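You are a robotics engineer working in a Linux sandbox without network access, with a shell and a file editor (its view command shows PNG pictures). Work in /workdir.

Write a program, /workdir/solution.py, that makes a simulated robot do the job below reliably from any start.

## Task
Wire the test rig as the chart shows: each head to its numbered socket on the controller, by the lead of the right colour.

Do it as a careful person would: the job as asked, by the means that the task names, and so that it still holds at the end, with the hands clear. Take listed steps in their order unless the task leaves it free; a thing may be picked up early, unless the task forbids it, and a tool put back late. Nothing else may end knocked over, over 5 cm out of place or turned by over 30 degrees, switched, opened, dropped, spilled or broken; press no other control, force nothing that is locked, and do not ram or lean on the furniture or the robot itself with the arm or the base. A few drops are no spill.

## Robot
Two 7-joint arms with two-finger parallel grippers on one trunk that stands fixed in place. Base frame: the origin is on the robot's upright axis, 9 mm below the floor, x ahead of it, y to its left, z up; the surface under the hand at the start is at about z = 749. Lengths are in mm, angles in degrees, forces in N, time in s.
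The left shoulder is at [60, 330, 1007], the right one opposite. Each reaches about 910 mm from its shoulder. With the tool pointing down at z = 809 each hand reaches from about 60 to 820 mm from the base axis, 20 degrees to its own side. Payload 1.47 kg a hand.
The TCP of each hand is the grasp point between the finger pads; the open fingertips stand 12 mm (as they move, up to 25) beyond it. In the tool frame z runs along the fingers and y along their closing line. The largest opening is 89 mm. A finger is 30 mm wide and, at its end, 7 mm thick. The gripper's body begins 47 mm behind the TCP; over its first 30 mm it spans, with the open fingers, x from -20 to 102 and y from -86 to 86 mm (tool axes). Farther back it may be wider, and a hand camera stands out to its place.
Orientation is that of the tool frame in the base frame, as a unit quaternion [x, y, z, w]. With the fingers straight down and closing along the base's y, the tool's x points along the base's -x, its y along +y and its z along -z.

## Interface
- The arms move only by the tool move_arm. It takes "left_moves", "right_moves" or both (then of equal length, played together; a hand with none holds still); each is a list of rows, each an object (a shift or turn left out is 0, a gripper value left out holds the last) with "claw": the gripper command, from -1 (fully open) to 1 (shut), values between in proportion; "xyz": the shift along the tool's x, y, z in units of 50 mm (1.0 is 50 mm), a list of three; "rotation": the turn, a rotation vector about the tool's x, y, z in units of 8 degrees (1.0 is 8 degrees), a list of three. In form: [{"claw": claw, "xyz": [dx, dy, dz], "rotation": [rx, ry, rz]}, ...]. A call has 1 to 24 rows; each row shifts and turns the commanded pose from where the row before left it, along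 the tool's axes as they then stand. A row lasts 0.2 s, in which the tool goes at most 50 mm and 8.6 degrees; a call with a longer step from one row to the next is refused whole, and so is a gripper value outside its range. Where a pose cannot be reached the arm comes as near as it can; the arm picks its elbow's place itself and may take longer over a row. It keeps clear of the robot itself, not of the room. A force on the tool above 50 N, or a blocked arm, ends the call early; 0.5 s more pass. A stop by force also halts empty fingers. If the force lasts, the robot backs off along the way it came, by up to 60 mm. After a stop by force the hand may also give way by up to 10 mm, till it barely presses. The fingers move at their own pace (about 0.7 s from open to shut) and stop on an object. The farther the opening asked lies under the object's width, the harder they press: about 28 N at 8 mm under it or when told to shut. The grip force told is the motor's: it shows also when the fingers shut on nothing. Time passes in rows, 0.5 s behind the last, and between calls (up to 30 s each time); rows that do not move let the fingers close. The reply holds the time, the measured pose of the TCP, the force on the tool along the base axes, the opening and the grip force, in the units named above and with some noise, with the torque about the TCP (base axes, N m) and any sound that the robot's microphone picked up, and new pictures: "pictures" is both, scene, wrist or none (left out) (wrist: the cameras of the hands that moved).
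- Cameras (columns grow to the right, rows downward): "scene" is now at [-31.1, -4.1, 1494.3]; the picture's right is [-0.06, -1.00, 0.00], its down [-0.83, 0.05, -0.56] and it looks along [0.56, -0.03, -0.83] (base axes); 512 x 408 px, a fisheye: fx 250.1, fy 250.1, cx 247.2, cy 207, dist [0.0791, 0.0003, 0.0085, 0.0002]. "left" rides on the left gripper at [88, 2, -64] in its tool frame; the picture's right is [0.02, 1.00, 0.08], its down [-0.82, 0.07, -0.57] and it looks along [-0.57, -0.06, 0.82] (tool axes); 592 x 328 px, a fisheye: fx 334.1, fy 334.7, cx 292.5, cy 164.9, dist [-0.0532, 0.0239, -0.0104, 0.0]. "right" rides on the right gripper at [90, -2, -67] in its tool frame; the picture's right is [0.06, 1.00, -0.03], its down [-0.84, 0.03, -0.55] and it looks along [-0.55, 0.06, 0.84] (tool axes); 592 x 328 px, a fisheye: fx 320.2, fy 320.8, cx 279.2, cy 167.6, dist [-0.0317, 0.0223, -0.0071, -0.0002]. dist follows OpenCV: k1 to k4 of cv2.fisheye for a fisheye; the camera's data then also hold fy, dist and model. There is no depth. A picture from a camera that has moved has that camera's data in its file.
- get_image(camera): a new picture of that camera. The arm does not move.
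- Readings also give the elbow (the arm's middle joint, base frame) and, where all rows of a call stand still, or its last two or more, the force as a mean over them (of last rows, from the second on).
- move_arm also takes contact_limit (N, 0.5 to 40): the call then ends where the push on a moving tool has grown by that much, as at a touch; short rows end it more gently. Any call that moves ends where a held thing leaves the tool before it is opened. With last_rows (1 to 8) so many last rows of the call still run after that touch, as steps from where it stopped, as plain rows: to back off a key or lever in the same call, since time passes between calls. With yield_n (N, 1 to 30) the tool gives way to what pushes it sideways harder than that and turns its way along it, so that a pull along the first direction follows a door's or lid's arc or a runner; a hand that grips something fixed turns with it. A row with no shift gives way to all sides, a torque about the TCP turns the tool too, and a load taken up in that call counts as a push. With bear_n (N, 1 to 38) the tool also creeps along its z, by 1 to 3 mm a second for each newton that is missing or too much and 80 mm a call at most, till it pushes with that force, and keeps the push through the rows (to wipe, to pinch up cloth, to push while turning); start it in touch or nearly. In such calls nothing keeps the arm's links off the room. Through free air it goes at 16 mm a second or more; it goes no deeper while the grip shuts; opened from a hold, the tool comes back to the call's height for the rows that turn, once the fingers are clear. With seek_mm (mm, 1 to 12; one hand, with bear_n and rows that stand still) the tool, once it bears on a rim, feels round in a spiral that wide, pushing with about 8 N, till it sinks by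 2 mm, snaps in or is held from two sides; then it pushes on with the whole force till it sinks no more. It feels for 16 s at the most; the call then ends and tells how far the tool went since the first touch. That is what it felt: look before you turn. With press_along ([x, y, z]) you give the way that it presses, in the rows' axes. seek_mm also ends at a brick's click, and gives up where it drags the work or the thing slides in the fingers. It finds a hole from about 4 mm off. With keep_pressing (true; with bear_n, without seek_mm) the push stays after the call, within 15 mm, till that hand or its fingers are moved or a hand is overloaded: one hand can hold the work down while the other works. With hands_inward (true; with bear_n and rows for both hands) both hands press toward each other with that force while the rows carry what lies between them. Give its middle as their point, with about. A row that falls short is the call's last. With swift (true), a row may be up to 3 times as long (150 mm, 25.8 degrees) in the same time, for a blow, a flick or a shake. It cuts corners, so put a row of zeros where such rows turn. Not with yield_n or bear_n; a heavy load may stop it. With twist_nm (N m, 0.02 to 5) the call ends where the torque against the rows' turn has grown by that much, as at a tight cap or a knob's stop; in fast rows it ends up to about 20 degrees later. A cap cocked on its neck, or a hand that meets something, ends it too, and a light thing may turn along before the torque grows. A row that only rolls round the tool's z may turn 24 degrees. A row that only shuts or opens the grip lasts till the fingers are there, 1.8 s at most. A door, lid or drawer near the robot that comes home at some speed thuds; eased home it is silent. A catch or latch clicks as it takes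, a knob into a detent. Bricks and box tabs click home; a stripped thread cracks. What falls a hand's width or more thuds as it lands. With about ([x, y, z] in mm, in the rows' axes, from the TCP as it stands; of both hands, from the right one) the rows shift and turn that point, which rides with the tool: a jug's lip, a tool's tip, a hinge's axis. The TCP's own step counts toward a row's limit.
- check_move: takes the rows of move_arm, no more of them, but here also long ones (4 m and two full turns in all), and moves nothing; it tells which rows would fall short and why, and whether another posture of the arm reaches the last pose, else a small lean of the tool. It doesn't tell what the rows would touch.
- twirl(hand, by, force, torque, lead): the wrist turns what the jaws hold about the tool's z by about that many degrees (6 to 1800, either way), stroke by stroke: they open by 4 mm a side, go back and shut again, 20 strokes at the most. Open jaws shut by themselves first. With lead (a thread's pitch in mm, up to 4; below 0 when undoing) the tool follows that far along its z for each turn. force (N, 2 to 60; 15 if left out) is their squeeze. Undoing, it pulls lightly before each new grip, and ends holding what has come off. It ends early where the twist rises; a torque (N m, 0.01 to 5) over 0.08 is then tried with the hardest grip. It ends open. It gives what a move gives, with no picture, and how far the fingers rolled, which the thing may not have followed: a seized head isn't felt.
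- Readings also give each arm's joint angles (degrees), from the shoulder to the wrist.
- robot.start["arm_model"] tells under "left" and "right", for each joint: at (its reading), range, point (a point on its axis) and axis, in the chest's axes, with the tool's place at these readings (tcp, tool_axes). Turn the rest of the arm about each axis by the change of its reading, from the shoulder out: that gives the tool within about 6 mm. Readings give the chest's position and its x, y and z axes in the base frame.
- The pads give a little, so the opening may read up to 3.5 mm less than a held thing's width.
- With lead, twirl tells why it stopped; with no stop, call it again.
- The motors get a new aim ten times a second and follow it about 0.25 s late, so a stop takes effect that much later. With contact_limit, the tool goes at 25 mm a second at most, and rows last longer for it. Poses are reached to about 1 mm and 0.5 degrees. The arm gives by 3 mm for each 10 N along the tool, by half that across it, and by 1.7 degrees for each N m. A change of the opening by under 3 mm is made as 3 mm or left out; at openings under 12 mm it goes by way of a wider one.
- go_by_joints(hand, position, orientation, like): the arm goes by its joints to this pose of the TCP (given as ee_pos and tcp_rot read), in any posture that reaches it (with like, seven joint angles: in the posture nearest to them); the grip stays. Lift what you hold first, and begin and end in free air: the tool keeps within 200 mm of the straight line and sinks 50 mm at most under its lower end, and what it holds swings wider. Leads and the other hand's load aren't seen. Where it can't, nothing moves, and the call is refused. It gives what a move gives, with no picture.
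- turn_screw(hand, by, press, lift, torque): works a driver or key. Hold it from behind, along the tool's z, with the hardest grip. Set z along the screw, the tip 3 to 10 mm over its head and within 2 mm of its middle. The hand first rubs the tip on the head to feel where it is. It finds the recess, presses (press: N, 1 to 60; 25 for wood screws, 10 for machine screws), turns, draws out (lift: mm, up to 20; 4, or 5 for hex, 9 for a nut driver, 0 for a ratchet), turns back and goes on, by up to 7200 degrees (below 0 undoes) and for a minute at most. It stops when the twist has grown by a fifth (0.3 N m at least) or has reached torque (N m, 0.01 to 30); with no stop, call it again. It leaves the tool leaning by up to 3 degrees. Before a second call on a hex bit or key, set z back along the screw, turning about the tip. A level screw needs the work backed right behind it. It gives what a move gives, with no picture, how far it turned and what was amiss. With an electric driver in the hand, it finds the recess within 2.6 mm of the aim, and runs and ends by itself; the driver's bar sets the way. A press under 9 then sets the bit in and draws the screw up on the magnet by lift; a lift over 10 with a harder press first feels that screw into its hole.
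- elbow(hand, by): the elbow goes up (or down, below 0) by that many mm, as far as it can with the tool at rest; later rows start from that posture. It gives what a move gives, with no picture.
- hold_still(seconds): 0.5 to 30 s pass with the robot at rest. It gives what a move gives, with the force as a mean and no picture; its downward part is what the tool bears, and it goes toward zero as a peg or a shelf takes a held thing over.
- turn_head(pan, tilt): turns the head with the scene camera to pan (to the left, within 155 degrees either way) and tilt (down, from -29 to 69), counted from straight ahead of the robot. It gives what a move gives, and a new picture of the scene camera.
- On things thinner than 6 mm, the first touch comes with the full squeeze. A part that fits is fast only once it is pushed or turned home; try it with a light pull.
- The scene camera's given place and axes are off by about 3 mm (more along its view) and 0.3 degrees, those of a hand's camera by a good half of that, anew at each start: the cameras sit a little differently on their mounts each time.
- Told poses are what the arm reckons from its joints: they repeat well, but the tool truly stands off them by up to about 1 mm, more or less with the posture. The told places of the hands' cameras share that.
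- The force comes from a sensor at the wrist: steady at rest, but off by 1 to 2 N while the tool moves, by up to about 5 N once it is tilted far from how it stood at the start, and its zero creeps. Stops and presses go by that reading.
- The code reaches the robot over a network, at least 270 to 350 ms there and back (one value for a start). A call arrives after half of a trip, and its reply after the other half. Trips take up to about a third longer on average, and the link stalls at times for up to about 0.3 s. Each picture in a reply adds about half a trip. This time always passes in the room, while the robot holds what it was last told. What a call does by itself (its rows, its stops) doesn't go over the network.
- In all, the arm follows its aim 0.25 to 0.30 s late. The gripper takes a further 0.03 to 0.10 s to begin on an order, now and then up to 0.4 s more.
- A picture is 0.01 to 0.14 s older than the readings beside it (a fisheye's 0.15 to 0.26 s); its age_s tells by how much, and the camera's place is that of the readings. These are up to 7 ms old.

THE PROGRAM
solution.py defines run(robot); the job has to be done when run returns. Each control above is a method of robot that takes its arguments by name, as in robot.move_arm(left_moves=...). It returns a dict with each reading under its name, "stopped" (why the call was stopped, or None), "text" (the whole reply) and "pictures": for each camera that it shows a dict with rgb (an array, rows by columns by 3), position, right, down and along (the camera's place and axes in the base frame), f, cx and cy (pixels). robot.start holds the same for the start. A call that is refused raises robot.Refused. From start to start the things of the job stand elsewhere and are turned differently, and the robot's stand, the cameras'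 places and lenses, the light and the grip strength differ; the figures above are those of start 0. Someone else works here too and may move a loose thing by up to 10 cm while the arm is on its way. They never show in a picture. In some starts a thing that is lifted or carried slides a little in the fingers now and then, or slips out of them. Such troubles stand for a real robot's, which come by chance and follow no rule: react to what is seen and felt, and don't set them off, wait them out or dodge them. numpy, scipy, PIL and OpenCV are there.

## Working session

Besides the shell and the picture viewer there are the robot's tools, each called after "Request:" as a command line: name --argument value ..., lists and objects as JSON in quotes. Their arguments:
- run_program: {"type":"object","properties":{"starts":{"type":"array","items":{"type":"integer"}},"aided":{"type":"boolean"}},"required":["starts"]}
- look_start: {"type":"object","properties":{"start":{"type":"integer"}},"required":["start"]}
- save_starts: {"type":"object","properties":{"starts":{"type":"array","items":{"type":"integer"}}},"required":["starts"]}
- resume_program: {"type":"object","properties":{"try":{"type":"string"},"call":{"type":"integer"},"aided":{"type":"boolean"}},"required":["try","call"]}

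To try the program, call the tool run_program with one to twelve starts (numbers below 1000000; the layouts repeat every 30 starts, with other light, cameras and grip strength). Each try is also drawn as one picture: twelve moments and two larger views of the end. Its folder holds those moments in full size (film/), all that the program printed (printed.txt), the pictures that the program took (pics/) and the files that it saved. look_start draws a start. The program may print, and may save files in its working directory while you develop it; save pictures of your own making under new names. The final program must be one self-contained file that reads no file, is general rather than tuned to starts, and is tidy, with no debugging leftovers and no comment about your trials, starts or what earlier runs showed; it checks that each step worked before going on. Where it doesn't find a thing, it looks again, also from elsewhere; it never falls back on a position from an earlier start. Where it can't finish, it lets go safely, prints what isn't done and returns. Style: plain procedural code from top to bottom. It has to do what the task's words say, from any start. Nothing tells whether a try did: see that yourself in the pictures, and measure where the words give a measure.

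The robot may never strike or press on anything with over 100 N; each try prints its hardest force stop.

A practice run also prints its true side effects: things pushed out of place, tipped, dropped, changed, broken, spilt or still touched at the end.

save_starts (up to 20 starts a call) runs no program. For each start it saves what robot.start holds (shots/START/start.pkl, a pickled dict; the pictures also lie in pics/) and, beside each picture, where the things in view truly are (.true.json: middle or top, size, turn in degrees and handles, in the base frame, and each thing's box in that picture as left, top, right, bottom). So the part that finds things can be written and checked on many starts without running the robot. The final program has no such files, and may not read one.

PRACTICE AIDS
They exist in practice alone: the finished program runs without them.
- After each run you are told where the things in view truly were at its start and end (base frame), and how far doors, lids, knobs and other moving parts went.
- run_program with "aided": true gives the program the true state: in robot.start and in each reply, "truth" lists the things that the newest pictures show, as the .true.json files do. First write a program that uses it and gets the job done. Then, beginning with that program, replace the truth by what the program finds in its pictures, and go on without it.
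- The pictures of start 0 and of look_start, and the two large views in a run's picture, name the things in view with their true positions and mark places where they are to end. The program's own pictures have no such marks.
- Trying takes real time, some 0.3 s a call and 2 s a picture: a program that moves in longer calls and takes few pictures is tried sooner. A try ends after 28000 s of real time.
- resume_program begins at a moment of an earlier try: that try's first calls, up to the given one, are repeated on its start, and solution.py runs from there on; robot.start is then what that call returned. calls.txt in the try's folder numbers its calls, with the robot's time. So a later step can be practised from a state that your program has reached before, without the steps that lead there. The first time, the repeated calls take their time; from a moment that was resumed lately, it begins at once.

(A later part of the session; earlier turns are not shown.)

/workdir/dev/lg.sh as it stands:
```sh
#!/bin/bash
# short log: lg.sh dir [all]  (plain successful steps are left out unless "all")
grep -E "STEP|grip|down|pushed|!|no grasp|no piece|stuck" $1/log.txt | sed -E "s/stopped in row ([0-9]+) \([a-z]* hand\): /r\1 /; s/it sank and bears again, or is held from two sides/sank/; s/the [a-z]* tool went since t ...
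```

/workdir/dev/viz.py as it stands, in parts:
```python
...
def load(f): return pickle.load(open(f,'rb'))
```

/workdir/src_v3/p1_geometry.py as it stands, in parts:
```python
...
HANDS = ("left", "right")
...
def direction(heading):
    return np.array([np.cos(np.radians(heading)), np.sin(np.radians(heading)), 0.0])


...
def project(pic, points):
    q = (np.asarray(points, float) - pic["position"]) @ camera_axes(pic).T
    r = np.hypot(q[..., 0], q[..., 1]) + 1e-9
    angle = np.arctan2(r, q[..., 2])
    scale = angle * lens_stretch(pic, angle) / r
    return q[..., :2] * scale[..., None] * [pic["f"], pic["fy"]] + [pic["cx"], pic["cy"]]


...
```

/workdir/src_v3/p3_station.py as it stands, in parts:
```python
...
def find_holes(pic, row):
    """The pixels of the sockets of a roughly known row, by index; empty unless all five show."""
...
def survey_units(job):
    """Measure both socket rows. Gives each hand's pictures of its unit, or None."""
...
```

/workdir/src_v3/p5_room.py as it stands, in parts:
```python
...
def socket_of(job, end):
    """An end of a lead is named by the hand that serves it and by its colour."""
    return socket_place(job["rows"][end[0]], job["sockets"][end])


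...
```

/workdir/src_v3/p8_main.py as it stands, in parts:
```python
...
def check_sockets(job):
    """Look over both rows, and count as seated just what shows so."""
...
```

```bash
cd /workdir && for s in 8 15 16 28 2; do echo "== $s"; bash dev/lg.sh runs/018_start$s | sed -E 's/ crowd / c/; s/ \| down [-0-9.]+ \| grip/ g/; s/ snap True \[[^]]*\]//; s/ shift/ sh/; s/^ *([0-9]+)\.[0-9]/\1/' | cut -c1-200; done
```

```text
== 8

25 lgreen plug sh [-112 348 7] [88 0] 0 c0.04 g 12.7
98 lwhite cable sh [-67 172 5] [34 2] 70 c0.0 g 3.2
263 lwhite plug seat [-271 386 7] [148 0] 0 c0.0 g 13.2 | pushed 20 | ! let_go [r1 F]
375 lgreen plug seat [-221 306 7] [73 0] 0 c0.17 g 12.7 | pushed 26 | ! let_go [r1 F]
556 lblue cable sh [-118 43 13] [156 -2] 115 c0.91 g 2.7
641 lblue plug seat [-206 116 7] [1 0] 0 c0.12 g 12.7 | pushed 20 | ! let_go [r1 F]
738 rwhite plug sh [-107 -163 7] [266 0] 0 c0.0 g 12.7
815 rblue cable sh [-72 -14 16] [-91 -2] 260 c0.0 g 3.2 | ! shift_lead [r8 F]
898 rblue cable sh [-140 -185 12] [-10 -3] 53 c0.0 g 2.7
1061 rblue plug seat [-258 -146 7] [221 0] 0 c0.18 g 12.7 | pushed 20 | ! let_go [r1 F]
1161 rred plug seat [-195 -300 7] [266 0] 0 c0.04 g 12.7 | pushed 20 | ! let_go [r1 F]
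1255 rgreen cable shR [-100 -51 6] [163 1] 93 c0.0 g 2.7 | ! shift_lead [r11 F]
1333 rgreen plug seat [-179 -270 7] [307 0] 0 c0.15 g 12.7 | pushed 14 | ! let_go [r1 F]
1429 rwhite plug seat [-259 -245 7] [274 0] 0 c0.0 g 12.7 | pushed 26 | ! let_go [r1 F]
== 15

31 lgreen cable sh [-67 77 2] [40 0] 123 c0.0 g 3.6
113 lwhite plug sh [-106 338 7] [90 0] 0 c0.0 g 13.7
189 lblue cable sh [-107 149 5] [92 5] 46 c0.0 g 3.2
267 lyellow plug sh [-165 260 7] [141 0] 0 c0.12 g 13.7
343 lgreen plug seat [-170 210 7] [347 0] 0 c0.27 g 13.3 | pushed 26 | ! let_go [r1 F]
714 lred plug seat [-229 295 7] [67 0] 0 c0.05 g 13.7 | pushed 26 | ! let_go [r1 F]
812 rgreen cable sh [-63 -225 9] [-39 9] 68 c0.0 | no grasp
857 rblue plug sh [-173 -265 7] [255 0] 0 c0.11 g 13.3
932 rwhite plug sh [-139 -240 7] [278 0] 0 c0.0 g 13.3
1005 ryellow plug sh [-105 -233 7] [286 0] 0 c0.2 g 13.7
1080 rgreen cable sh [-70 -196 4] [-42 1] 89 c0.35 g 0.0
1137 rgreen cable sh [-155 -93 10] [-40 -1] 217 c0.36 g 3.2 | ! shift_lead [r9 F]
1393 rwhite plug seat [-221 -380 7] [266 0] 0 c0.0 g 13.7 | pushed 20 | ! let_go [r1 F]
1491 ryellow plug seat [-122 -408 7] [272 0] 0 c0.07 g 13.7 | pushed 20 | ! let_go [r1 F]
1583 rblue plug seat [-214 -216 7] [233 0] 0 c0.18 g 13.3 | pushed 20 | ! let_go [r1 F]
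== 16

24 lblue cable sh [-91 139 3] [80 -0] 56 c0.01 g 3.2
106 lgreen cable sh [-72 238 3] [84 1] 140 c0.0 g 3.6
380 lblue plug seat [-222 277 7] [75 0] 0 c0.02 g 13.6 | pushed 14 snap False [4.9 0.2] | stuck [-7.2 -0.1 0.1] | ! [[6.9 4.8 0.9] r4 sank] | pushed 14 snap False [0.1 0.9] | stuck [0.1 4.6 1.3]
533 rblue cable sh [-119 -22 4] [-64 -2] 321 c0.0 g 3.2
710 lblue plug seat [-257 229 7] [23 0] 0 c0.08 g 13.6 | pushed 14 snap False [3.5 0.2] | stuck [-8.9 -0.1 0.1] | ! [[7.2 4.5 0.4]] | pushed 14
835 lyellow cable sh [-261 55 3] [56 0] 109 c0.0 g 3.6
1008 rblue cable sh [-82 -76 3] [-92 1] 106 c0.0 g 2.8
1438 rblue cable sh [-98 -61 43] [-59 3] 108 c0.02 g 2.8 | ! shift_lead [r10 F]
1513 rblue cable sh [-184 -164 28] [-24 -2] 89 c0.0 g 3.2
1588 rblue plug seat [-215 -208 7] [323 0] 0 c0.07 g 13.6 | pushed 26 | ! let_go [r1 F]
== 28

24 lwhite plug sh [-124 342 7] [86 0] 0 c0.0 g 13.6
103 lblue plug sh [-86 197 7] [82 0] 0 c0.09 g 13.6
184 lgreen cable sh [-74 175 3] [47 -0] 91 c0.0 g 2.8
349 lyellow plug seat [-184 176 7] [76 0] 0 c0.08 g 13.6 | pushed 20 | ! let_go [r1 F]
448 lred plug seat [-239 361 7] [108 0] 0 c0.04 g 13.6 | pushed 20 | ! let_go [r1 F]
547 lwhite plug seat [-256 270 7] [81 0] 0 c0.0 g 13.6 | pushed 20 | ! let_go [r1 F]
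730 rgreen cable sh [-81 -29 6] [-92 -1] 151 c0.0 g 2.8
812 rblue plug sh [-68 -210 7] [290 0] 0 c0.04 g 13.6
889 rwhite cable sh [-170 -233 4] [-77 2] 73 c0.0 g 3.1
1068 ryellow plug seat [-129 -438 7] [277 0] 0 c0.03 g 13.6 | pushed 38 snap False [6.3 2.3 0.9 0.0 2.1 0.2 -0.1 -1.7 1.6 2.2 2.3 -1.2 -1.4] | stuck [1.1 0.8 -2.6] | ! [[3.1 -0.9 5.0] r4 sank] | pushe
1235 rred plug seat [-267 -234 7] [259 0] 0 c0.11 g 13.6 | pushed 20 | ! let_go [r1 F]
1333 rgreen cable sh [-125 -99 28] [-99 8] 88 c0.0 g 2.8 | ! shift_lead [r7 F] | ! withdraw [r2 F]
1426 rgreen cable sh [-163 -217 23] [8 3] 59 c0.02 g 2.8
1508 rgreen plug seat [-275 -158 7] [308 0] 0 c0.0 g 13.6 | pushed 20 | ! let_go [r2 F]
1612 ryellow plug seat [-225 -319 7] [298 0] 0 c0.08 g 13.6 | pushed 26 | ! let_go [r1 F]
== 2

27 lwhite plug sh [-143 298 7] [93 0] 0 c0.0 g 13.5
105 lblue plug sh [-109 203 7] [79 0] 0 c0.08 g 13.5
186 lgreen cable sh [-56 8 4] [75 1] 200 c0.0 g 3.6
278 lgreen cable sh [-199 150 6] [-7 4] 60 c0.31 g 3.3
358 lgreen plug seat [-220 360 7] [96 0] 0 c0.08 g 13.9 | pushed 14 | ! let_go [r1 F]
801 rwhite plug sh [-142 -337 7] [272 0] 0 c0.0 g 13.5
873 rgreen cable sh [-99 -189 4] [-76 7] 47 c0.02 g 3.3
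957 rred plug seat [-255 -307 7] [260 0] 0 c0.05 g 13.5 | pushed 20 | ! let_go [r1 F]
1149 ryellow plug seat [-63 -362 7] [302 0] 0 c0.13 g 13.5 | pushed 20 | ! let_go [r1 F]
1242 rwhite plug seat [-216 -374 7] [264 0] 0 c0.0 g 13.5 | pushed 20 | ! let_go [r1 F]
1345 rblue plug seat [-199 -250 7] [270 0] 0 c0.1 g 13.5 | pushed 14 | ! let_go [r1 F] | ! withdraw [r1 F]
```

```bash
cd /workdir && sed -n 1,75p runs/018_start20/log.txt | grep -v "survey_leads\|^ *[0-9.]* {" | cut -c1-250 | sed -n 9,32p; cat dev/sh.py; python3 dev/sh.py 1 018_start20:19,21,27,29
```

```text
  66.6 grip 12.8 held [-6.2  0.2 20.7] angles [94.   0.1  0.1]
 116.6 plugs {'lb': [-60, 370, 95], 'rb': [-103, -219, -62], 'lr': [-277, 213, 75], 'rr': [-250, -370, -98], 'lg': [-117, 200, 77], 'rg': [-31, -383, -21], 'ly': [-55, 211, 109], 'ry': [-154, -364, -59], 'lw': [-225, 307, 90]} {'lgcw': 2.1, 'rwch': 0
 116.6 STEP ('left', 'yellow') cable shift [-59. 114.   6.] [11.  0.] 97 crowd 0.0
 129.6   pic 31 spot_again yellow plug [577.0, 281.0, 743.0] tilt 90 in tool [-19.3   0.4 177.8]
 129.6 spot 0.67 [579.4 185.  741.3  13.6   0.4]
 133.1   pic 32 spot_again yellow plug [577.0, 281.0, 743.0] tilt 90 in tool [-25.8  94.7  90.8]
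 133.1 spot 0.63 [579.4 184.7 741.3   9.9   0.4]
 133.1 crossed [579.8 184.8 740.7  10.1  -7.9] over lying 3.1
 140.3 down 0.3
 143.3 grip 3.5 held [-5.5  0.2 23.9] angles [10.   0.1 -0. ]
 219.1 plugs {'lb': [-61, 368, 93], 'rb': [-106, -221, -55], 'lr': [-278, 214, 76], 'rr': [-250, -370, -98], 'lg': [-115, 201, 76], 'rg': [-30, -384, -20], 'ry': [-156, -346, -82], 'lw': [-227, 306, 90]} {'rwch': 0.6, 'lych': 1.6, 'lgch': 0.6, 'lgcw'
 219.1 STEP ('right', 'white') cable shift [-223. -154.    7.] [-3.  1.] 199 crowd 0.0
 232.2   pic 45 spot_again white plug [344.0, -75.0, 742.0] tilt 89 in tool [ 80.3 -83.3 178.2]
 232.2 spot 0.45 [428.1 -90.2 742.5  -5.2   0.9]
 235.8   pic 46 spot_again white plug [344.0, -75.0, 742.0] tilt 89 in tool [80.7  6.8 92.2]
 235.8 spot 0.45 [428.1 -89.6 742.5  -2.7   0.9]
 235.8 crossed [427.3 -89.6 743.9  -2.5   8.2] over lying 6.2
 243.4 down -3.4
 246.4 grip 3.2 held [-5.8 -0.3 20.3] angles [-2.4  8.4  0.1]
 302.6 plugs {'lb': [-78, 368, 97], 'rb': [-114, -231, -56], 'lr': [-278, 215, 77], 'rr': [-250, -370, -99], 'lg': [-118, 199, 76], 'rg': [-32, -383, -22], 'ry': [-154, -346, -82], 'lw': [-223, 272, 102], 'rw': [-298, -199, 157]} {'lgcw': 2.1, 'lych'
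 302.6 STEP ('left', 'green') plug shift [-118.  200.    7.] [76.  0.] 0 crowd 0.31
 314.8   pic 53 spot_again white plug [409.0, 335.0, 743.0] tilt 90 in tool [-44.9  26.1 172.8]
 314.8 spot 0.86 [520.5 268.7 741.9  75.3   0. ]
 318.4   pic 54 spot_again green plug [519.0, 268.0, 743.0] tilt 90 in tool [-6.1  1.8 87.8]
import sys; sys.path.insert(0,'/workdir/dev')
from lib import *
# sh.py [zoom] run:id,id ...
a=sys.argv[1:];z=float(a.pop(0));ims=[]
for x in a:
    run,ids=x.split(':')
    for i in ids.split(','):
        f=glob.glob('/workdir/runs/%s/w%03d_*.pkl'%(run,int(i)))[0];d=load(f)
        im=cv2.resize((255*(d['pic']['rgb'][...,::-1]/255.)**.65).astype(np.uint8),None,fx=z,fy=z,interpolation=cv2.INTER_AREA)
        cv2.putText(im,'%s %s %.0f'%(run[9:],f.split('/')[-1][:-4],d['time']),(2,12),0,.4,(0,255,255));ims.append(im)
tile(ims,max(1,int(1300/ims[0].shape[1])))
```

```bash
cd /workdir && python3 dev/sh.py 1 018_start20:27,32,35,37,43,41
```

```text
(no output)
```

View /workdir/tmp/a.png

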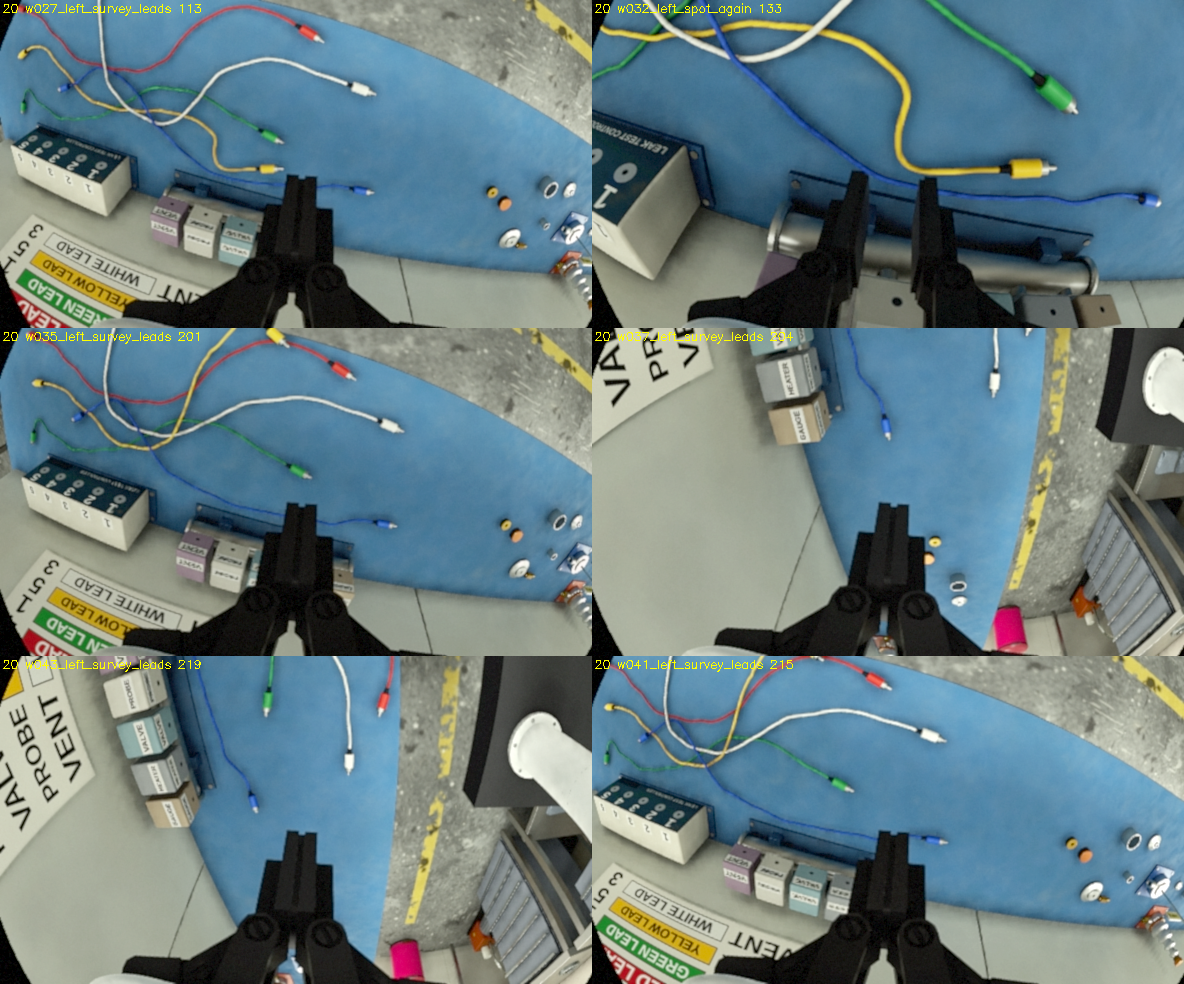

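```bash
cd /workdir && grep -E "STEP .*white|pic .*spot" runs/018_start18/log.txt | grep -A1 "STEP" | grep -v "^--" | cut -c1-60 | paste - - | cut -c1-120 | head -20; python3 - <<'EOF'
import sys; sys.path.insert(0,'/workdir/dev')
import pickle,glob,numpy as np
last=None
for f in sorted(glob.glob('/workdir/runs/018_start18/w*.pkl')):
    d=pickle.load(open(f,'rb'))
    t=[np.round(x['centre']).astype(int).tolist() for x in (d['pic']['truth'] or []) if x['name']=='white plug' and x['centre'][1]<220 and abs(x['centre'][2]-827)>2]
    if t and (last is None or np.abs(np.subtract(t[0],last)).max()>4): print(d['pic']['id'],round(d['time']),t,end='; '); last=t[0]
print(d['job']['origin'],d['job']['heading'])
EOF
python3 dev/sh.py 1 018_start18:11,12,13,14,9,7
```

```text
  38.5 STEP ('left', 'white') plug shift [-163.  360.    7.]	  52.7   pic 23 spot_again white plug [331.0, 423.0, 741.0]
 504.6 STEP ('right', 'white') cable shift [-114.  -37.    8	 518.3   pic 71 spot_again red plug [379.0, -142.0, 741.0] 
 581.0 STEP ('right', 'white') cable shift [-73. -43.  10.] 	 595.4   pic 79 spot_again green plug [282.0, 264.0, 741.0]
 655.4 STEP ('right', 'white') cable shift [-185.  -24.    8	 669.4   pic 87 spot_again green plug [282.0, 264.0, 741.0]
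 737.1 STEP ('right', 'white') cable shift [-107.  -69.    7	 752.0   pic 95 spot_again green plug [282.0, 264.0, 741.0]
 811.5 STEP ('right', 'white') cable shift [-193.  -66.   16	 824.3   pic 103 spot_again green plug [282.0, 264.0, 741.0
 885.1 STEP ('right', 'white') cable shift [-228.  -55.   12	 898.2   pic 111 spot_again green plug [282.0, 264.0, 741.0
 962.8 STEP ('right', 'white') cable shift [-221.  -85.   16	 976.3   pic 119 spot_again white plug [233.0, 244.0, 741.0
1119.0 STEP ('left', 'white') plug seat [-271.  184.    7.] 	1131.1   pic 137 spot_again green plug [282.0, 264.0, 741.0
1221.6 STEP ('right', 'white') cable shift [-214.  -27.    5	1235.0   pic 157 spot_again white plug [501.0, 145.0, 827.0
1486.4 STEP ('right', 'white') cable shift [-121.  -96.    8	1498.7   pic 195 spot_again white plug [501.0, 144.0, 828.0
1637.7 STEP ('right', 'white') cable shift [-171.   10.   24	1649.7   pic 213 spot_again white plug [501.0, 144.0, 827.0
1716.0 STEP ('right', 'white') cable shift [-155.   30.   46	1729.2   pic 221 spot_again yellow plug [497.0, 205.0, 827.
2448.5 STEP ('right', 'white') cable shift [-258.  -13.    4	2457.1   pic 333 spot_again white plug [501.0, 145.0, 827.0
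2529.4 STEP ('right', 'white') cable shift [-220.    6.   22	2540.2   pic 341 spot_again green plug [513.0, -8.0, 795.0]
2607.6 STEP ('right', 'white') plug seat [-49. -11.   7.] [2	2617.7   pic 349 spot_again white plug [501.0, 144.0, 827.0
1 0 [[594, 153, 764]]; 25 110 [[598, 146, 746]]; 61 421 [[591, 147, 747]]; 73 575 [[592, 136, 747]]; 97 805 [[589, 131, 747]]; 259 2059 [[568, 94, 741]]; 335 2523 [[471, 61, 741]]; 351 2650 [[500, -116, 795]]; 352 2665 [[522, -114, 794]]; [520.77911384  76.42912686 734.34553458] 4.447846158405778
```

View /workdir/tmp/a.png

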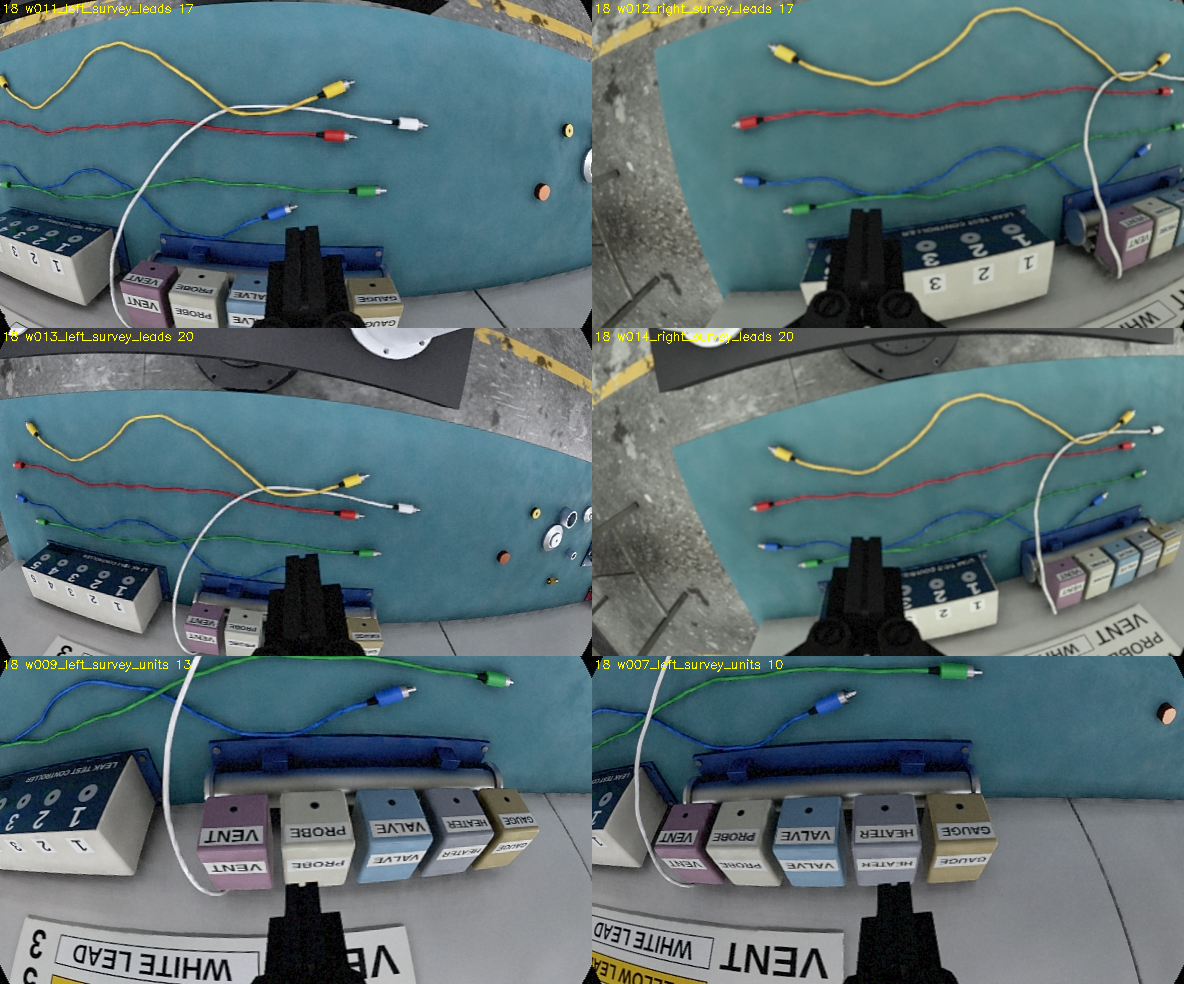

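```bash
cd /workdir && awk '($1>=380 && $1<470)||($1>=710 && $1<790)' runs/018_start16/log.txt | grep -vE "plugs|survey" | cut -c1-200; awk '($1>=1068 && $1<1190)' runs/018_start28/log.txt | grep -vE "plugs|survey" | cut -c1-200
```

```text
 380.6 STEP ('left', 'blue') plug seat [-222.  277.    7.] [75.  0.] 0 crowd 0.02
 392.7   pic 53 spot_again green plug [726.0, 296.0, 839.0] tilt 91 in tool [  35.2 -130.    90.8]
 392.7 spot 0.87 [519.9 392.3 755.5  77.5   0. ]
 396.3   pic 54 spot_again blue plug [520.0, 395.0, 753.0] tilt 86 in tool [-8.9 -0.2 91.2]
 396.3 spot 0.93 [519.1 392.6 755.5  76.    0. ]
 396.3 crossed [519.4 393.6 753.   76.6  -0.9] over lying -2.5
 404.0 down -4.6
 406.7 grip 13.6 held [-6.7  0.4 14.5] angles [76.1 -0.3 -0.5]
 424.9   pic 55 plug_in blue plug [707.0, 414.0, 840.0] tilt 88 in tool [-8.9  0.6 17.5]
 424.9 front roll 0 err [ 0.3 -0.5  0.5] hole None [-45.4, 56.2, 60.7, 77.7, -49.5, 72.5, -165.1]
 432.6 pushed 14 snap False [4.9, 0.2] lean 0.5
 432.6 stuck [-7.2 -0.1  0.1]
 456.6     ! do_step ['the left tool went since the first touch: [6.9, 4.8, 0.9]', 'stopped in row 4 (left hand): it sank and bears again, or is held from two sides']
 462.3 pushed 14 snap False [0.1, 0.9] lean -0.3
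 462.3 stuck [0.1 4.6 1.3]
 710.9 STEP ('left', 'blue') plug seat [-257.  229.    7.] [23.  0.] 0 crowd 0.08
 722.7   pic 86 spot_again yellow plug [499.0, 279.0, 752.0] tilt 90 in tool [  5.   28.6 177.8]
 722.7 spot 0.87 [479.9 344.5 755.5  27.5   0. ]
 726.3   pic 87 spot_again blue plug [482.0, 347.0, 752.0] tilt 90 in tool [-8.7  0.6 92.5]
 726.3 spot 1.0 [479.  345.2 755.5  24.5   0. ]
 726.3 crossed [480.6 346.1 752.   25.4   3.7] over lying -3.5
 733.9 down -4.7
 736.6 grip 13.6 held [-5.2 -0.6 15.7] angles [24.6  0.4 -0.1]
 757.0   pic 88 plug_in blue plug [708.0, 415.0, 839.0] tilt 91 in tool [-8.7  0.8 19.2]
 757.0 front roll 0 err [ 0.   0.4 -0. ] hole None [-41.3, 51.7, 52.2, 77.6, -41.7, 69.1, -168.4]
 764.6 pushed 14 snap False [3.5, 0.2] lean 0.9
 764.6 stuck [-8.9 -0.1  0.1]
 788.9     ! do_step ['the left tool went since the first touch: [7.2, 4.5, 0.4]']
1068.0 STEP ('right', 'yellow') plug seat [-129. -438.    7.] [277.   0.] 0 crowd 0.03
1079.7   pic 161 spot_again yellow plug [462.0, -427.0, 738.0] tilt 90 in tool [ -3.4  95.7 172.4]
1079.7 spot 1.0 [ 462.  -428.7  737.7  274.8    0. ]
1083.3   pic 162 spot_again yellow plug [462.0, -427.0, 738.0] tilt 90 in tool [-5.1 -0.4 89.5]
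1083.3 spot 1.0 [ 461.8 -428.6  737.7  276.7    0. ]
1083.3 crossed [ 461.7 -428.1  738.5  -83.9   -1.7] over lying 0.8
1090.6 down -0.4
1093.4 grip 13.6 held [-5.5  0.  19. ] angles [-83.4   0.2   0.2]
1111.8   pic 163 plug_in yellow plug [557.0, -294.0, 793.0] tilt 95 in tool [-3.2 -0.3 19.5]
1111.8 front roll 0 err [ 0.3 -0.6  0.2] hole [-0.  -0.2  0.2] [119.1, -43.9, -108.6, 120.1, -53.2, 55.1, -138.2]
1151.3 pushed 38 snap False [6.3, 2.3, 0.9, 0.0, 2.1, 0.2, -0.1, -1.7, 1.6, 2.2, 2.3, -1.2, -1.4] lean 10.6
1151.3 stuck [ 1.1  0.8 -2.6]
1172.8     ! do_step ['the right tool went since the first touch: [3.1, -0.9, 5.0]', 'stopped in row 4 (right hand): it sank and bears again, or is held from two sides']
1178.6 pushed 14 snap False [0.2, 0.2] lean -0.7
1178.6 stuck [1.3 0.2 3.7]
```

```bash
cd /workdir && cat > dev/trow.py <<'EOF'
import sys; sys.path.insert(0,'/workdir/dev')
import pickle,glob,numpy as np,re
np.set_printoptions(precision=1,suppress=True,linewidth=200)
for run in sorted(glob.glob('/workdir/runs/%s'%sys.argv[1])):
    fs=sorted(glob.glob(run+'/w*check_sockets.pkl'))[-6:]
    T={}
    for f in fs:
        d=pickle.load(open(f,'rb')); job=d['job']
        for x in d['pic']['truth'] or []:
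            if 'plug' in x['name']:
                for h in('left','right'):
                    row=job['rows'][h];i=job['sockets'][h,x['name'].split()[0]];a=np.radians(row['heading'])
                    s=row['centre']+(i-2)*row['pitch']*np.array([np.sin(a),-np.cos(a),0])
                    if np.linalg.norm(s-x['centre'])<25: T[h,i]=np.array(x['centre'])-s
    downs=[float(l.split()[-1]) for l in open(run+'/log.txt') if ' down ' in l]
    print(run[-7:],'down med %.1f'%np.median(downs),*[ '%s%d %s'%(h[0],i,T[h,i]) for h in('left','right') for i in (0,4) if (h,i) in T], [round(job['rows'][h]['pitch'],1) for h in('left','right')], len(glob.glob(run+'/w*survey_units.pkl')), open(run+'/log.txt').read().count('hole None'))
EOF
python3 dev/trow.py '018_*'; grep front runs/018_start16/log.txt | cut -c1-80;  python3 dev/sh.py 1 018_start16:5,7,9,55 018_start28:163,164
```

```text
_start0 down med 0.1 l0 [-14.3   0.6  -0.9] l4 [-15.7   0.6   0.1] r0 [-12.2   1.9  -0.6] r4 [-11.8  -0.5  -0.6] [np.float64(60.5), np.float64(53.2)] 18 0
start15 down med 0.6 l0 [-14.3  -1.3  -1. ] l4 [-14.1  -1.2  -1. ] r0 [-15.6  -0.6  -0.8] r4 [-14.5  -0.2  -0.8] [np.float64(60.2), np.float64(53.5)] 6 0
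start16 down med -4.7 l0 [-9.5  4.7 -4.1] l4 [-10.1  -0.9  -4.1] r0 [-12.3   1.3  -4.2] r4 [-11.5  -1.3  -4.2] [np.float64(59.4), np.float64(53.4)] 6 6
start18 down med -0.8 l0 [-13.1  -0.   -1.5] l4 [-14.8  -2.1  -1.5] r0 [-14.9  -1.9  -0.3] r4 [-14.3  -1.7  -1.3] [np.float64(59.7), np.float64(53.2)] 6 0
_start2 down med 0.2 l0 [-14.4  -1.3  -0.9] l4 [-14.7  -0.9   0.1] r0 [-13.1   0.6  -0.8] r4 [-14.   -0.9  -0.8] [np.float64(61.7), np.float64(54.4)] 8 0
start20 down med 0.2 l0 [-13.4  -0.1  -0.3] l4 [-13.4  -0.4  -1.3] r0 [-13.   -0.8  -0.5] [np.float64(57.2), np.float64(50.8)] 6 0
start28 down med -0.6 l0 [-14.2   1.1  -1.2] l4 [-14.8   1.1  -1.2] r0 [-14.2   2.1  -1.9] r4 [-13.9   0.4  -1.9] [np.float64(61.5), np.float64(54.3)] 6 0
_start5 down med -0.8 r4 [-12.9  -1.9  -1.7] [np.float64(57.6), np.float64(50.8)] 6 0
_start6 down med 0.8 l0 [-13.8   0.4   0.2] l4 [-15.3   1.6   0.2] r0 [-13.4   0.8  -0.1] r4 [-12.7   1.   -0.1] [np.float64(58.8), np.float64(52.0)] 6 0
_start8 down med 0.0 l0 [-15.7   0.9  -1.1] l4 [-14.6   2.6  -1.1] r0 [-14.1   1.3  -0.9] r4 [-14.1   0.4  -1.9] [np.float64(58.1), np.float64(51.1)] 6 5
 237.9 front roll 0 err [-0.4 -0.   0.4] hole None [-26.1, 61.4, 68.2, 76.0, -57
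 334.1 front roll 0 err [0.4 0.5 0. ] hole None [-38.2, 57.9, 65.7, 80.4, -53.8,
 424.9 front roll 0 err [ 0.3 -0.5  0.5] hole None [-45.4, 56.2, 60.7, 77.7, -49
 671.7 front roll 0 err [ 0.3  0.5 -0.1] hole None [-39.9, 53.1, 57.5, 80.1, -45
 757.0 front roll 0 err [ 0.   0.4 -0. ] hole None [-41.3, 51.7, 52.2, 77.6, -41
 965.8 front roll 0 err [0.4 0.3 0.9] hole None [151.7, -52.5, -123.7, 79.8, -45
1135.4 front roll 20 err [ 0.   0.  -0.5] hole [ 0.   0.2 -0.5] [7.0, 54.2, 28.4
1224.7 front roll 0 err [ 0.1 -0.6 -0.1] hole [-0.1 -2.   0.5] [-7.8, 42.3, 27.6
1308.5 front roll 0 err [ 0.3 -0.4  0.2] hole [-0.  -0.7  0. ] [0.5, 52.1, 34.3,
1394.9 front roll 0 err [-0.4  0.5  0.5] hole [-0.1 -1.5  0.2] [-5.5, 46.6, 33.0
1631.5 front roll 0 err [-0.1  0.9 -0.2] hole [ 0.   0.  -0.2] [10.0, 56.6, 29.6
```

View /workdir/tmp/a.png

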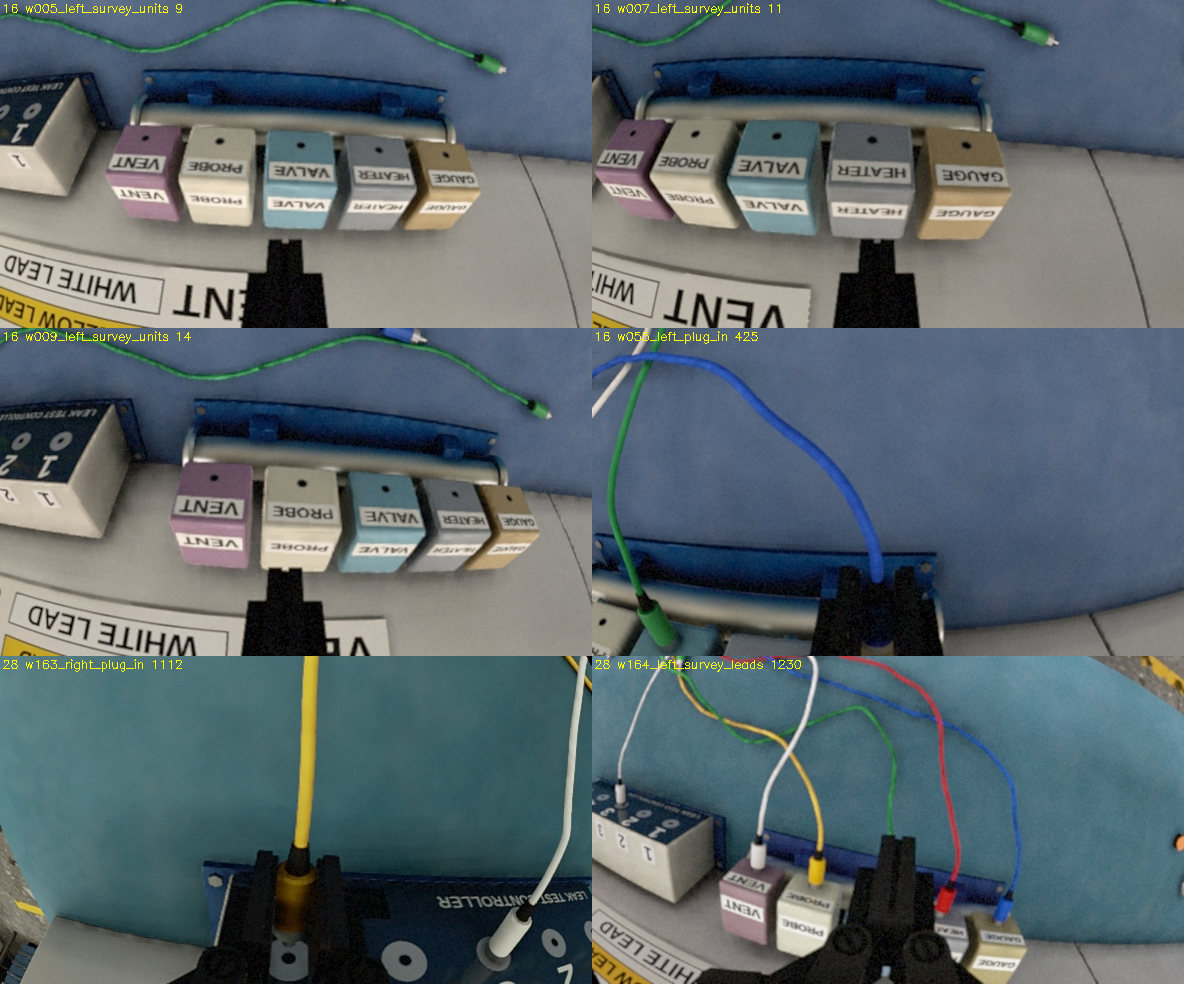

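```bash
cd /workdir && cat dev/lib.py && cat > /tmp/t.py <<'EOF'
import sys; sys.path.insert(0,'/workdir/dev')
from lib import *
import json
for s in (16,0,8):
    run='/workdir/runs/018_start%d'%s
    T={}
    for f in sorted(glob.glob(run+'/w*check_sockets.pkl'))[-6:]:
        d=load(f); job=d['job']
        for x in d['pic']['truth'] or []:
            if 'plug' in x['name']:
                for h in HANDS:
                    e=(h,x['name'].split()[0])
                    if np.linalg.norm(socket_of(job,e)-x['centre'])<25: T[h,job['sockets'][e]]=np.array(x['centre'])+14*direction(job['heading'])
    for f in sorted(glob.glob(run+'/w*survey_units.pkl'))[:8]:
        d=load(f);h=d['hand'];pic=d['pic']
        S=find_holes(pic,job['rows'][h])
        if not S: print(s,pic['id'],h,'none'); continue
        def res(x): return np.concatenate([project(dict(pic,position=pic['position']+x),T[h,i])-px for _,i,px in S])
        r=least_squares(res,[0,0,0])
        print(s,pic['id'],h,round(d['time'],1),'age',pic.get('age_s'),'cam off',r.x,'rms %.2f'%np.sqrt(np.mean(r.fun**2)),'shift',job['camera shift'][h], 'f',pic['f'])
EOF
python3 /tmp/t.py
```

```text
import glob
exec(''.join(open(f).read() for f in sorted(glob.glob('/workdir/src/p*.py'))))
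from viz import *
np.set_printoptions(precision=1,suppress=True,linewidth=200)
def station(job):
    rows=job['rows']; hd=(rows["left"]["heading"] + rows["right"]["heading"]) / 2
    return (rows["left"]["centre"] + rows["right"]["centre"]) / 2 - 77.5 * UP, hd
def truths(s,run='009'):
    T={}
    for f in glob.glob(f'/workdir/runs/{run}_start{s}/w*.pkl'):
        for t in load(f)['pic'].get('truth') or []:
            if 'plug' in t['name']: T[(t['name'],tuple(np.round(np.array(t['centre'])/30)))]=t
    out=[]
    for t in T.values():
        if all(np.linalg.norm(np.subtract(t['centre'],o['centre']))>5 for o in out): out.append(t)
    return out
def mkjob(d):
    job=dict(d['job']);rows=job['rows']
    job.setdefault("heading",(rows["left"]["heading"] + rows["right"]["heading"]) / 2)
    job.setdefault("origin",np.mean([rows[hand]["centre"] - unit_size(rows, hand, "height") * UP for hand in HANDS], axis=0))
    job.setdefault('seated',set()); job.setdefault('sockets',{})
    return job
def asleads(d):
    job=mkjob(d);job['bench colour']=dict(d['job'].get('bench colour',{}))
    lead_picture.__globals__['wrist_picture']=lambda j,h:d['pic']
    return job,lead_picture(job,d['hand'])
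def drawn(pic,F,z=1):
    im=cv2.resize((255*(pic['rgb'][...,::-1]/255.)**.7).astype(np.uint8),None,fx=z,fy=z,interpolation=cv2.INTER_CUBIC)
    for m,c,p in F:
        a,b=((project(pic,p[:3]+np.outer([-24,24],plug_axis(p)))+.5)*z).astype(int)
        cv2.line(im,tuple(a),tuple(b),(255,0,255),1);cv2.circle(im,tuple(b),3,(255,0,255),1);cv2.putText(im,'%s%d'%(c[0],m*100),tuple(b+5),0,.4,(0,255,255))
    return im
16 5 left 9.2 age 0.187 cam off [ 0.7  0.9 -0.5] rms 0.38 shift [ 0.3 -1.4  0.1] f 326.0
16 6 right 9.2 age 0.23 cam off [ 0.3 -0.2 -2.3] rms 0.47 shift [ 1.4  0.7 -1.8] f 334.1
16 7 left 11.4 age 0.183 cam off [ 0.8  3.  -1.2] rms 0.35 shift [ 0.3 -1.4  0.1] f 326.0
16 8 right 11.4 age 0.226 cam off [-0.4  0.6 -2.6] rms 0.59 shift [ 1.4  0.7 -1.8] f 334.1
16 9 left 14.0 age 0.204 cam off [ 1.  -0.3 -0.5] rms 0.47 shift [ 0.3 -1.4  0.1] f 326.0
16 10 right 14.0 age 0.247 cam off [ 0.4 -1.3 -1.6] rms 0.52 shift [ 1.4  0.7 -1.8] f 334.1
0 5 left 9.5 age 0.219 cam off [-1.1 -0.4 -1. ] rms 0.49 shift [ 2.6  1.1 -0.7] f 334.1
0 6 right 9.5 age 0.223 cam off [-0.   0.7  1.1] rms 0.37 shift [-1.   2.6  1.9] f 320.2
0 7 left 11.7 age 0.236 cam off [-0.7  0.9 -1.3] rms 0.44 shift [ 2.6  1.1 -0.7] f 334.1
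0 8 right 11.7 age 0.24 cam off [0.8 1.4 0.6] rms 0.35 shift [-1.   2.6  1.9] f 320.2
0 9 left 14.3 age 0.238 cam off [-0.7 -0.5 -0.5] rms 0.58 shift [ 2.6  1.1 -0.7] f 334.1
0 10 right 14.3 age 0.209 cam off [-0.6 -0.1  1.5] rms 0.38 shift [-1.   2.6  1.9] f 320.2
0 11 left 16.7 age 0.223 cam off [-0.7 -0.2 -0.8] rms 0.52 shift [ 2.6  1.1 -0.7] f 334.1
0 12 right 16.7 age 0.227 cam off [-0.1  1.5  1.2] rms 0.41 shift [-1.   2.6  1.9] f 320.2
8 5 left 8.9 age 0.204 cam off [ 0.5  1.3 -2.8] rms 0.29 shift [ 1.5  0.5 -1.2] f 328.7
8 6 right 8.9 age 0.22 cam off [-0.6  0.7 -0.3] rms 0.51 shift [0.  0.5 0. ] f 321.6
8 7 left 11.7 age 0.209 cam off [ 1.   0.2 -3.1] rms 0.28 shift [ 1.5  0.5 -1.2] f 328.7
8 8 right 11.7 age 0.225 cam off [-0.4  0.2 -0.1] rms 0.59 shift [0.  0.5 0. ] f 321.6
8 9 left 14.2 age 0.217 cam off [-0.3  1.3 -1.2] rms 0.45 shift [ 1.5  0.5 -1.2] f 328.7
8 10 right 14.2 age 0.2 cam off [-0.9 -0.6 -0.3] rms 0.61 shift [0.  0.5 0. ] f 321.6
```

```bash
cd /workdir && awk '($1>=380 && $1<730)' runs/018_start20/log.txt | grep -E "spot_again|grip|!" | cut -c1-150; awk '$2>405 && $2<430' runs/018_start20/calls.txt | tr '\n' ';'; python3 dev/sh.py 1 018_start20:57,61,62,65
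```

```text
 393.6   pic 61 spot_again red plug [354.0, 274.0, 742.0] tilt 90 in tool [-104.6  -88.5  167.2]
 397.1   pic 62 spot_again red plug [354.0, 274.0, 742.0] tilt 90 in tool [ -92.4 -182.1   83.5]
 407.8 grip 2.8 held [-6.4  0.9 24. ] angles [165.2  -0.1  -0. ]
 413.7     ! shift_lead ['stopped in row 3 (left hand): the force on the tool changed by as much as was asked']
 481.6   pic 69 spot_again red plug [354.0, 274.0, 742.0] tilt 90 in tool [ -21.5 -101.6  194.7]
 485.4   pic 70 spot_again red plug [354.0, 274.0, 742.0] tilt 90 in tool [ -34.5 -193.1  110.5]
 494.7 grip 2.8 held [-5.9  0.4 16.6] angles [180.6   7.5  -0. ]
 500.8     ! shift_lead ['stopped in row 3 (left hand): the force on the tool changed by as much as was asked']
 567.5   pic 77 spot_again red plug [353.0, 277.0, 742.0] tilt 90 in tool [-131.1  -73.9  205. ]
 571.1   pic 78 spot_again white plug [354.0, -143.0, 742.0] tilt 90 in tool [ 28.4 215.8  89.8]
 581.1 grip 3.2 held [-6.2  0.1 27.7] angles [154.8  -0.    0.2]
 591.3     ! shift_lead ['stopped in row 7 (left hand): the force on the tool changed by as much as was asked']
 653.7   pic 85 spot_again blue plug [539.0, -161.0, 743.0] tilt 87 in tool [ 81.  157.  189.3]
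 657.3   pic 86 spot_again red plug [353.0, 277.0, 742.0] tilt 90 in tool [ -92.  -190.5  119.5]
 666.7 grip 2.8 held [-5.3  0.2 15.8] angles [183.4   6.9  -0.3]
141 406.5 s move_arm;142 407.8 s move_arm;143 408.1 s check_move;144 413.7 s move_arm;145 418.5 s move_arm;146 420.0 s move_arm;147 421.6 s move_arm;148 422.6 s move_arm;149 429.5 s move_arm;
```

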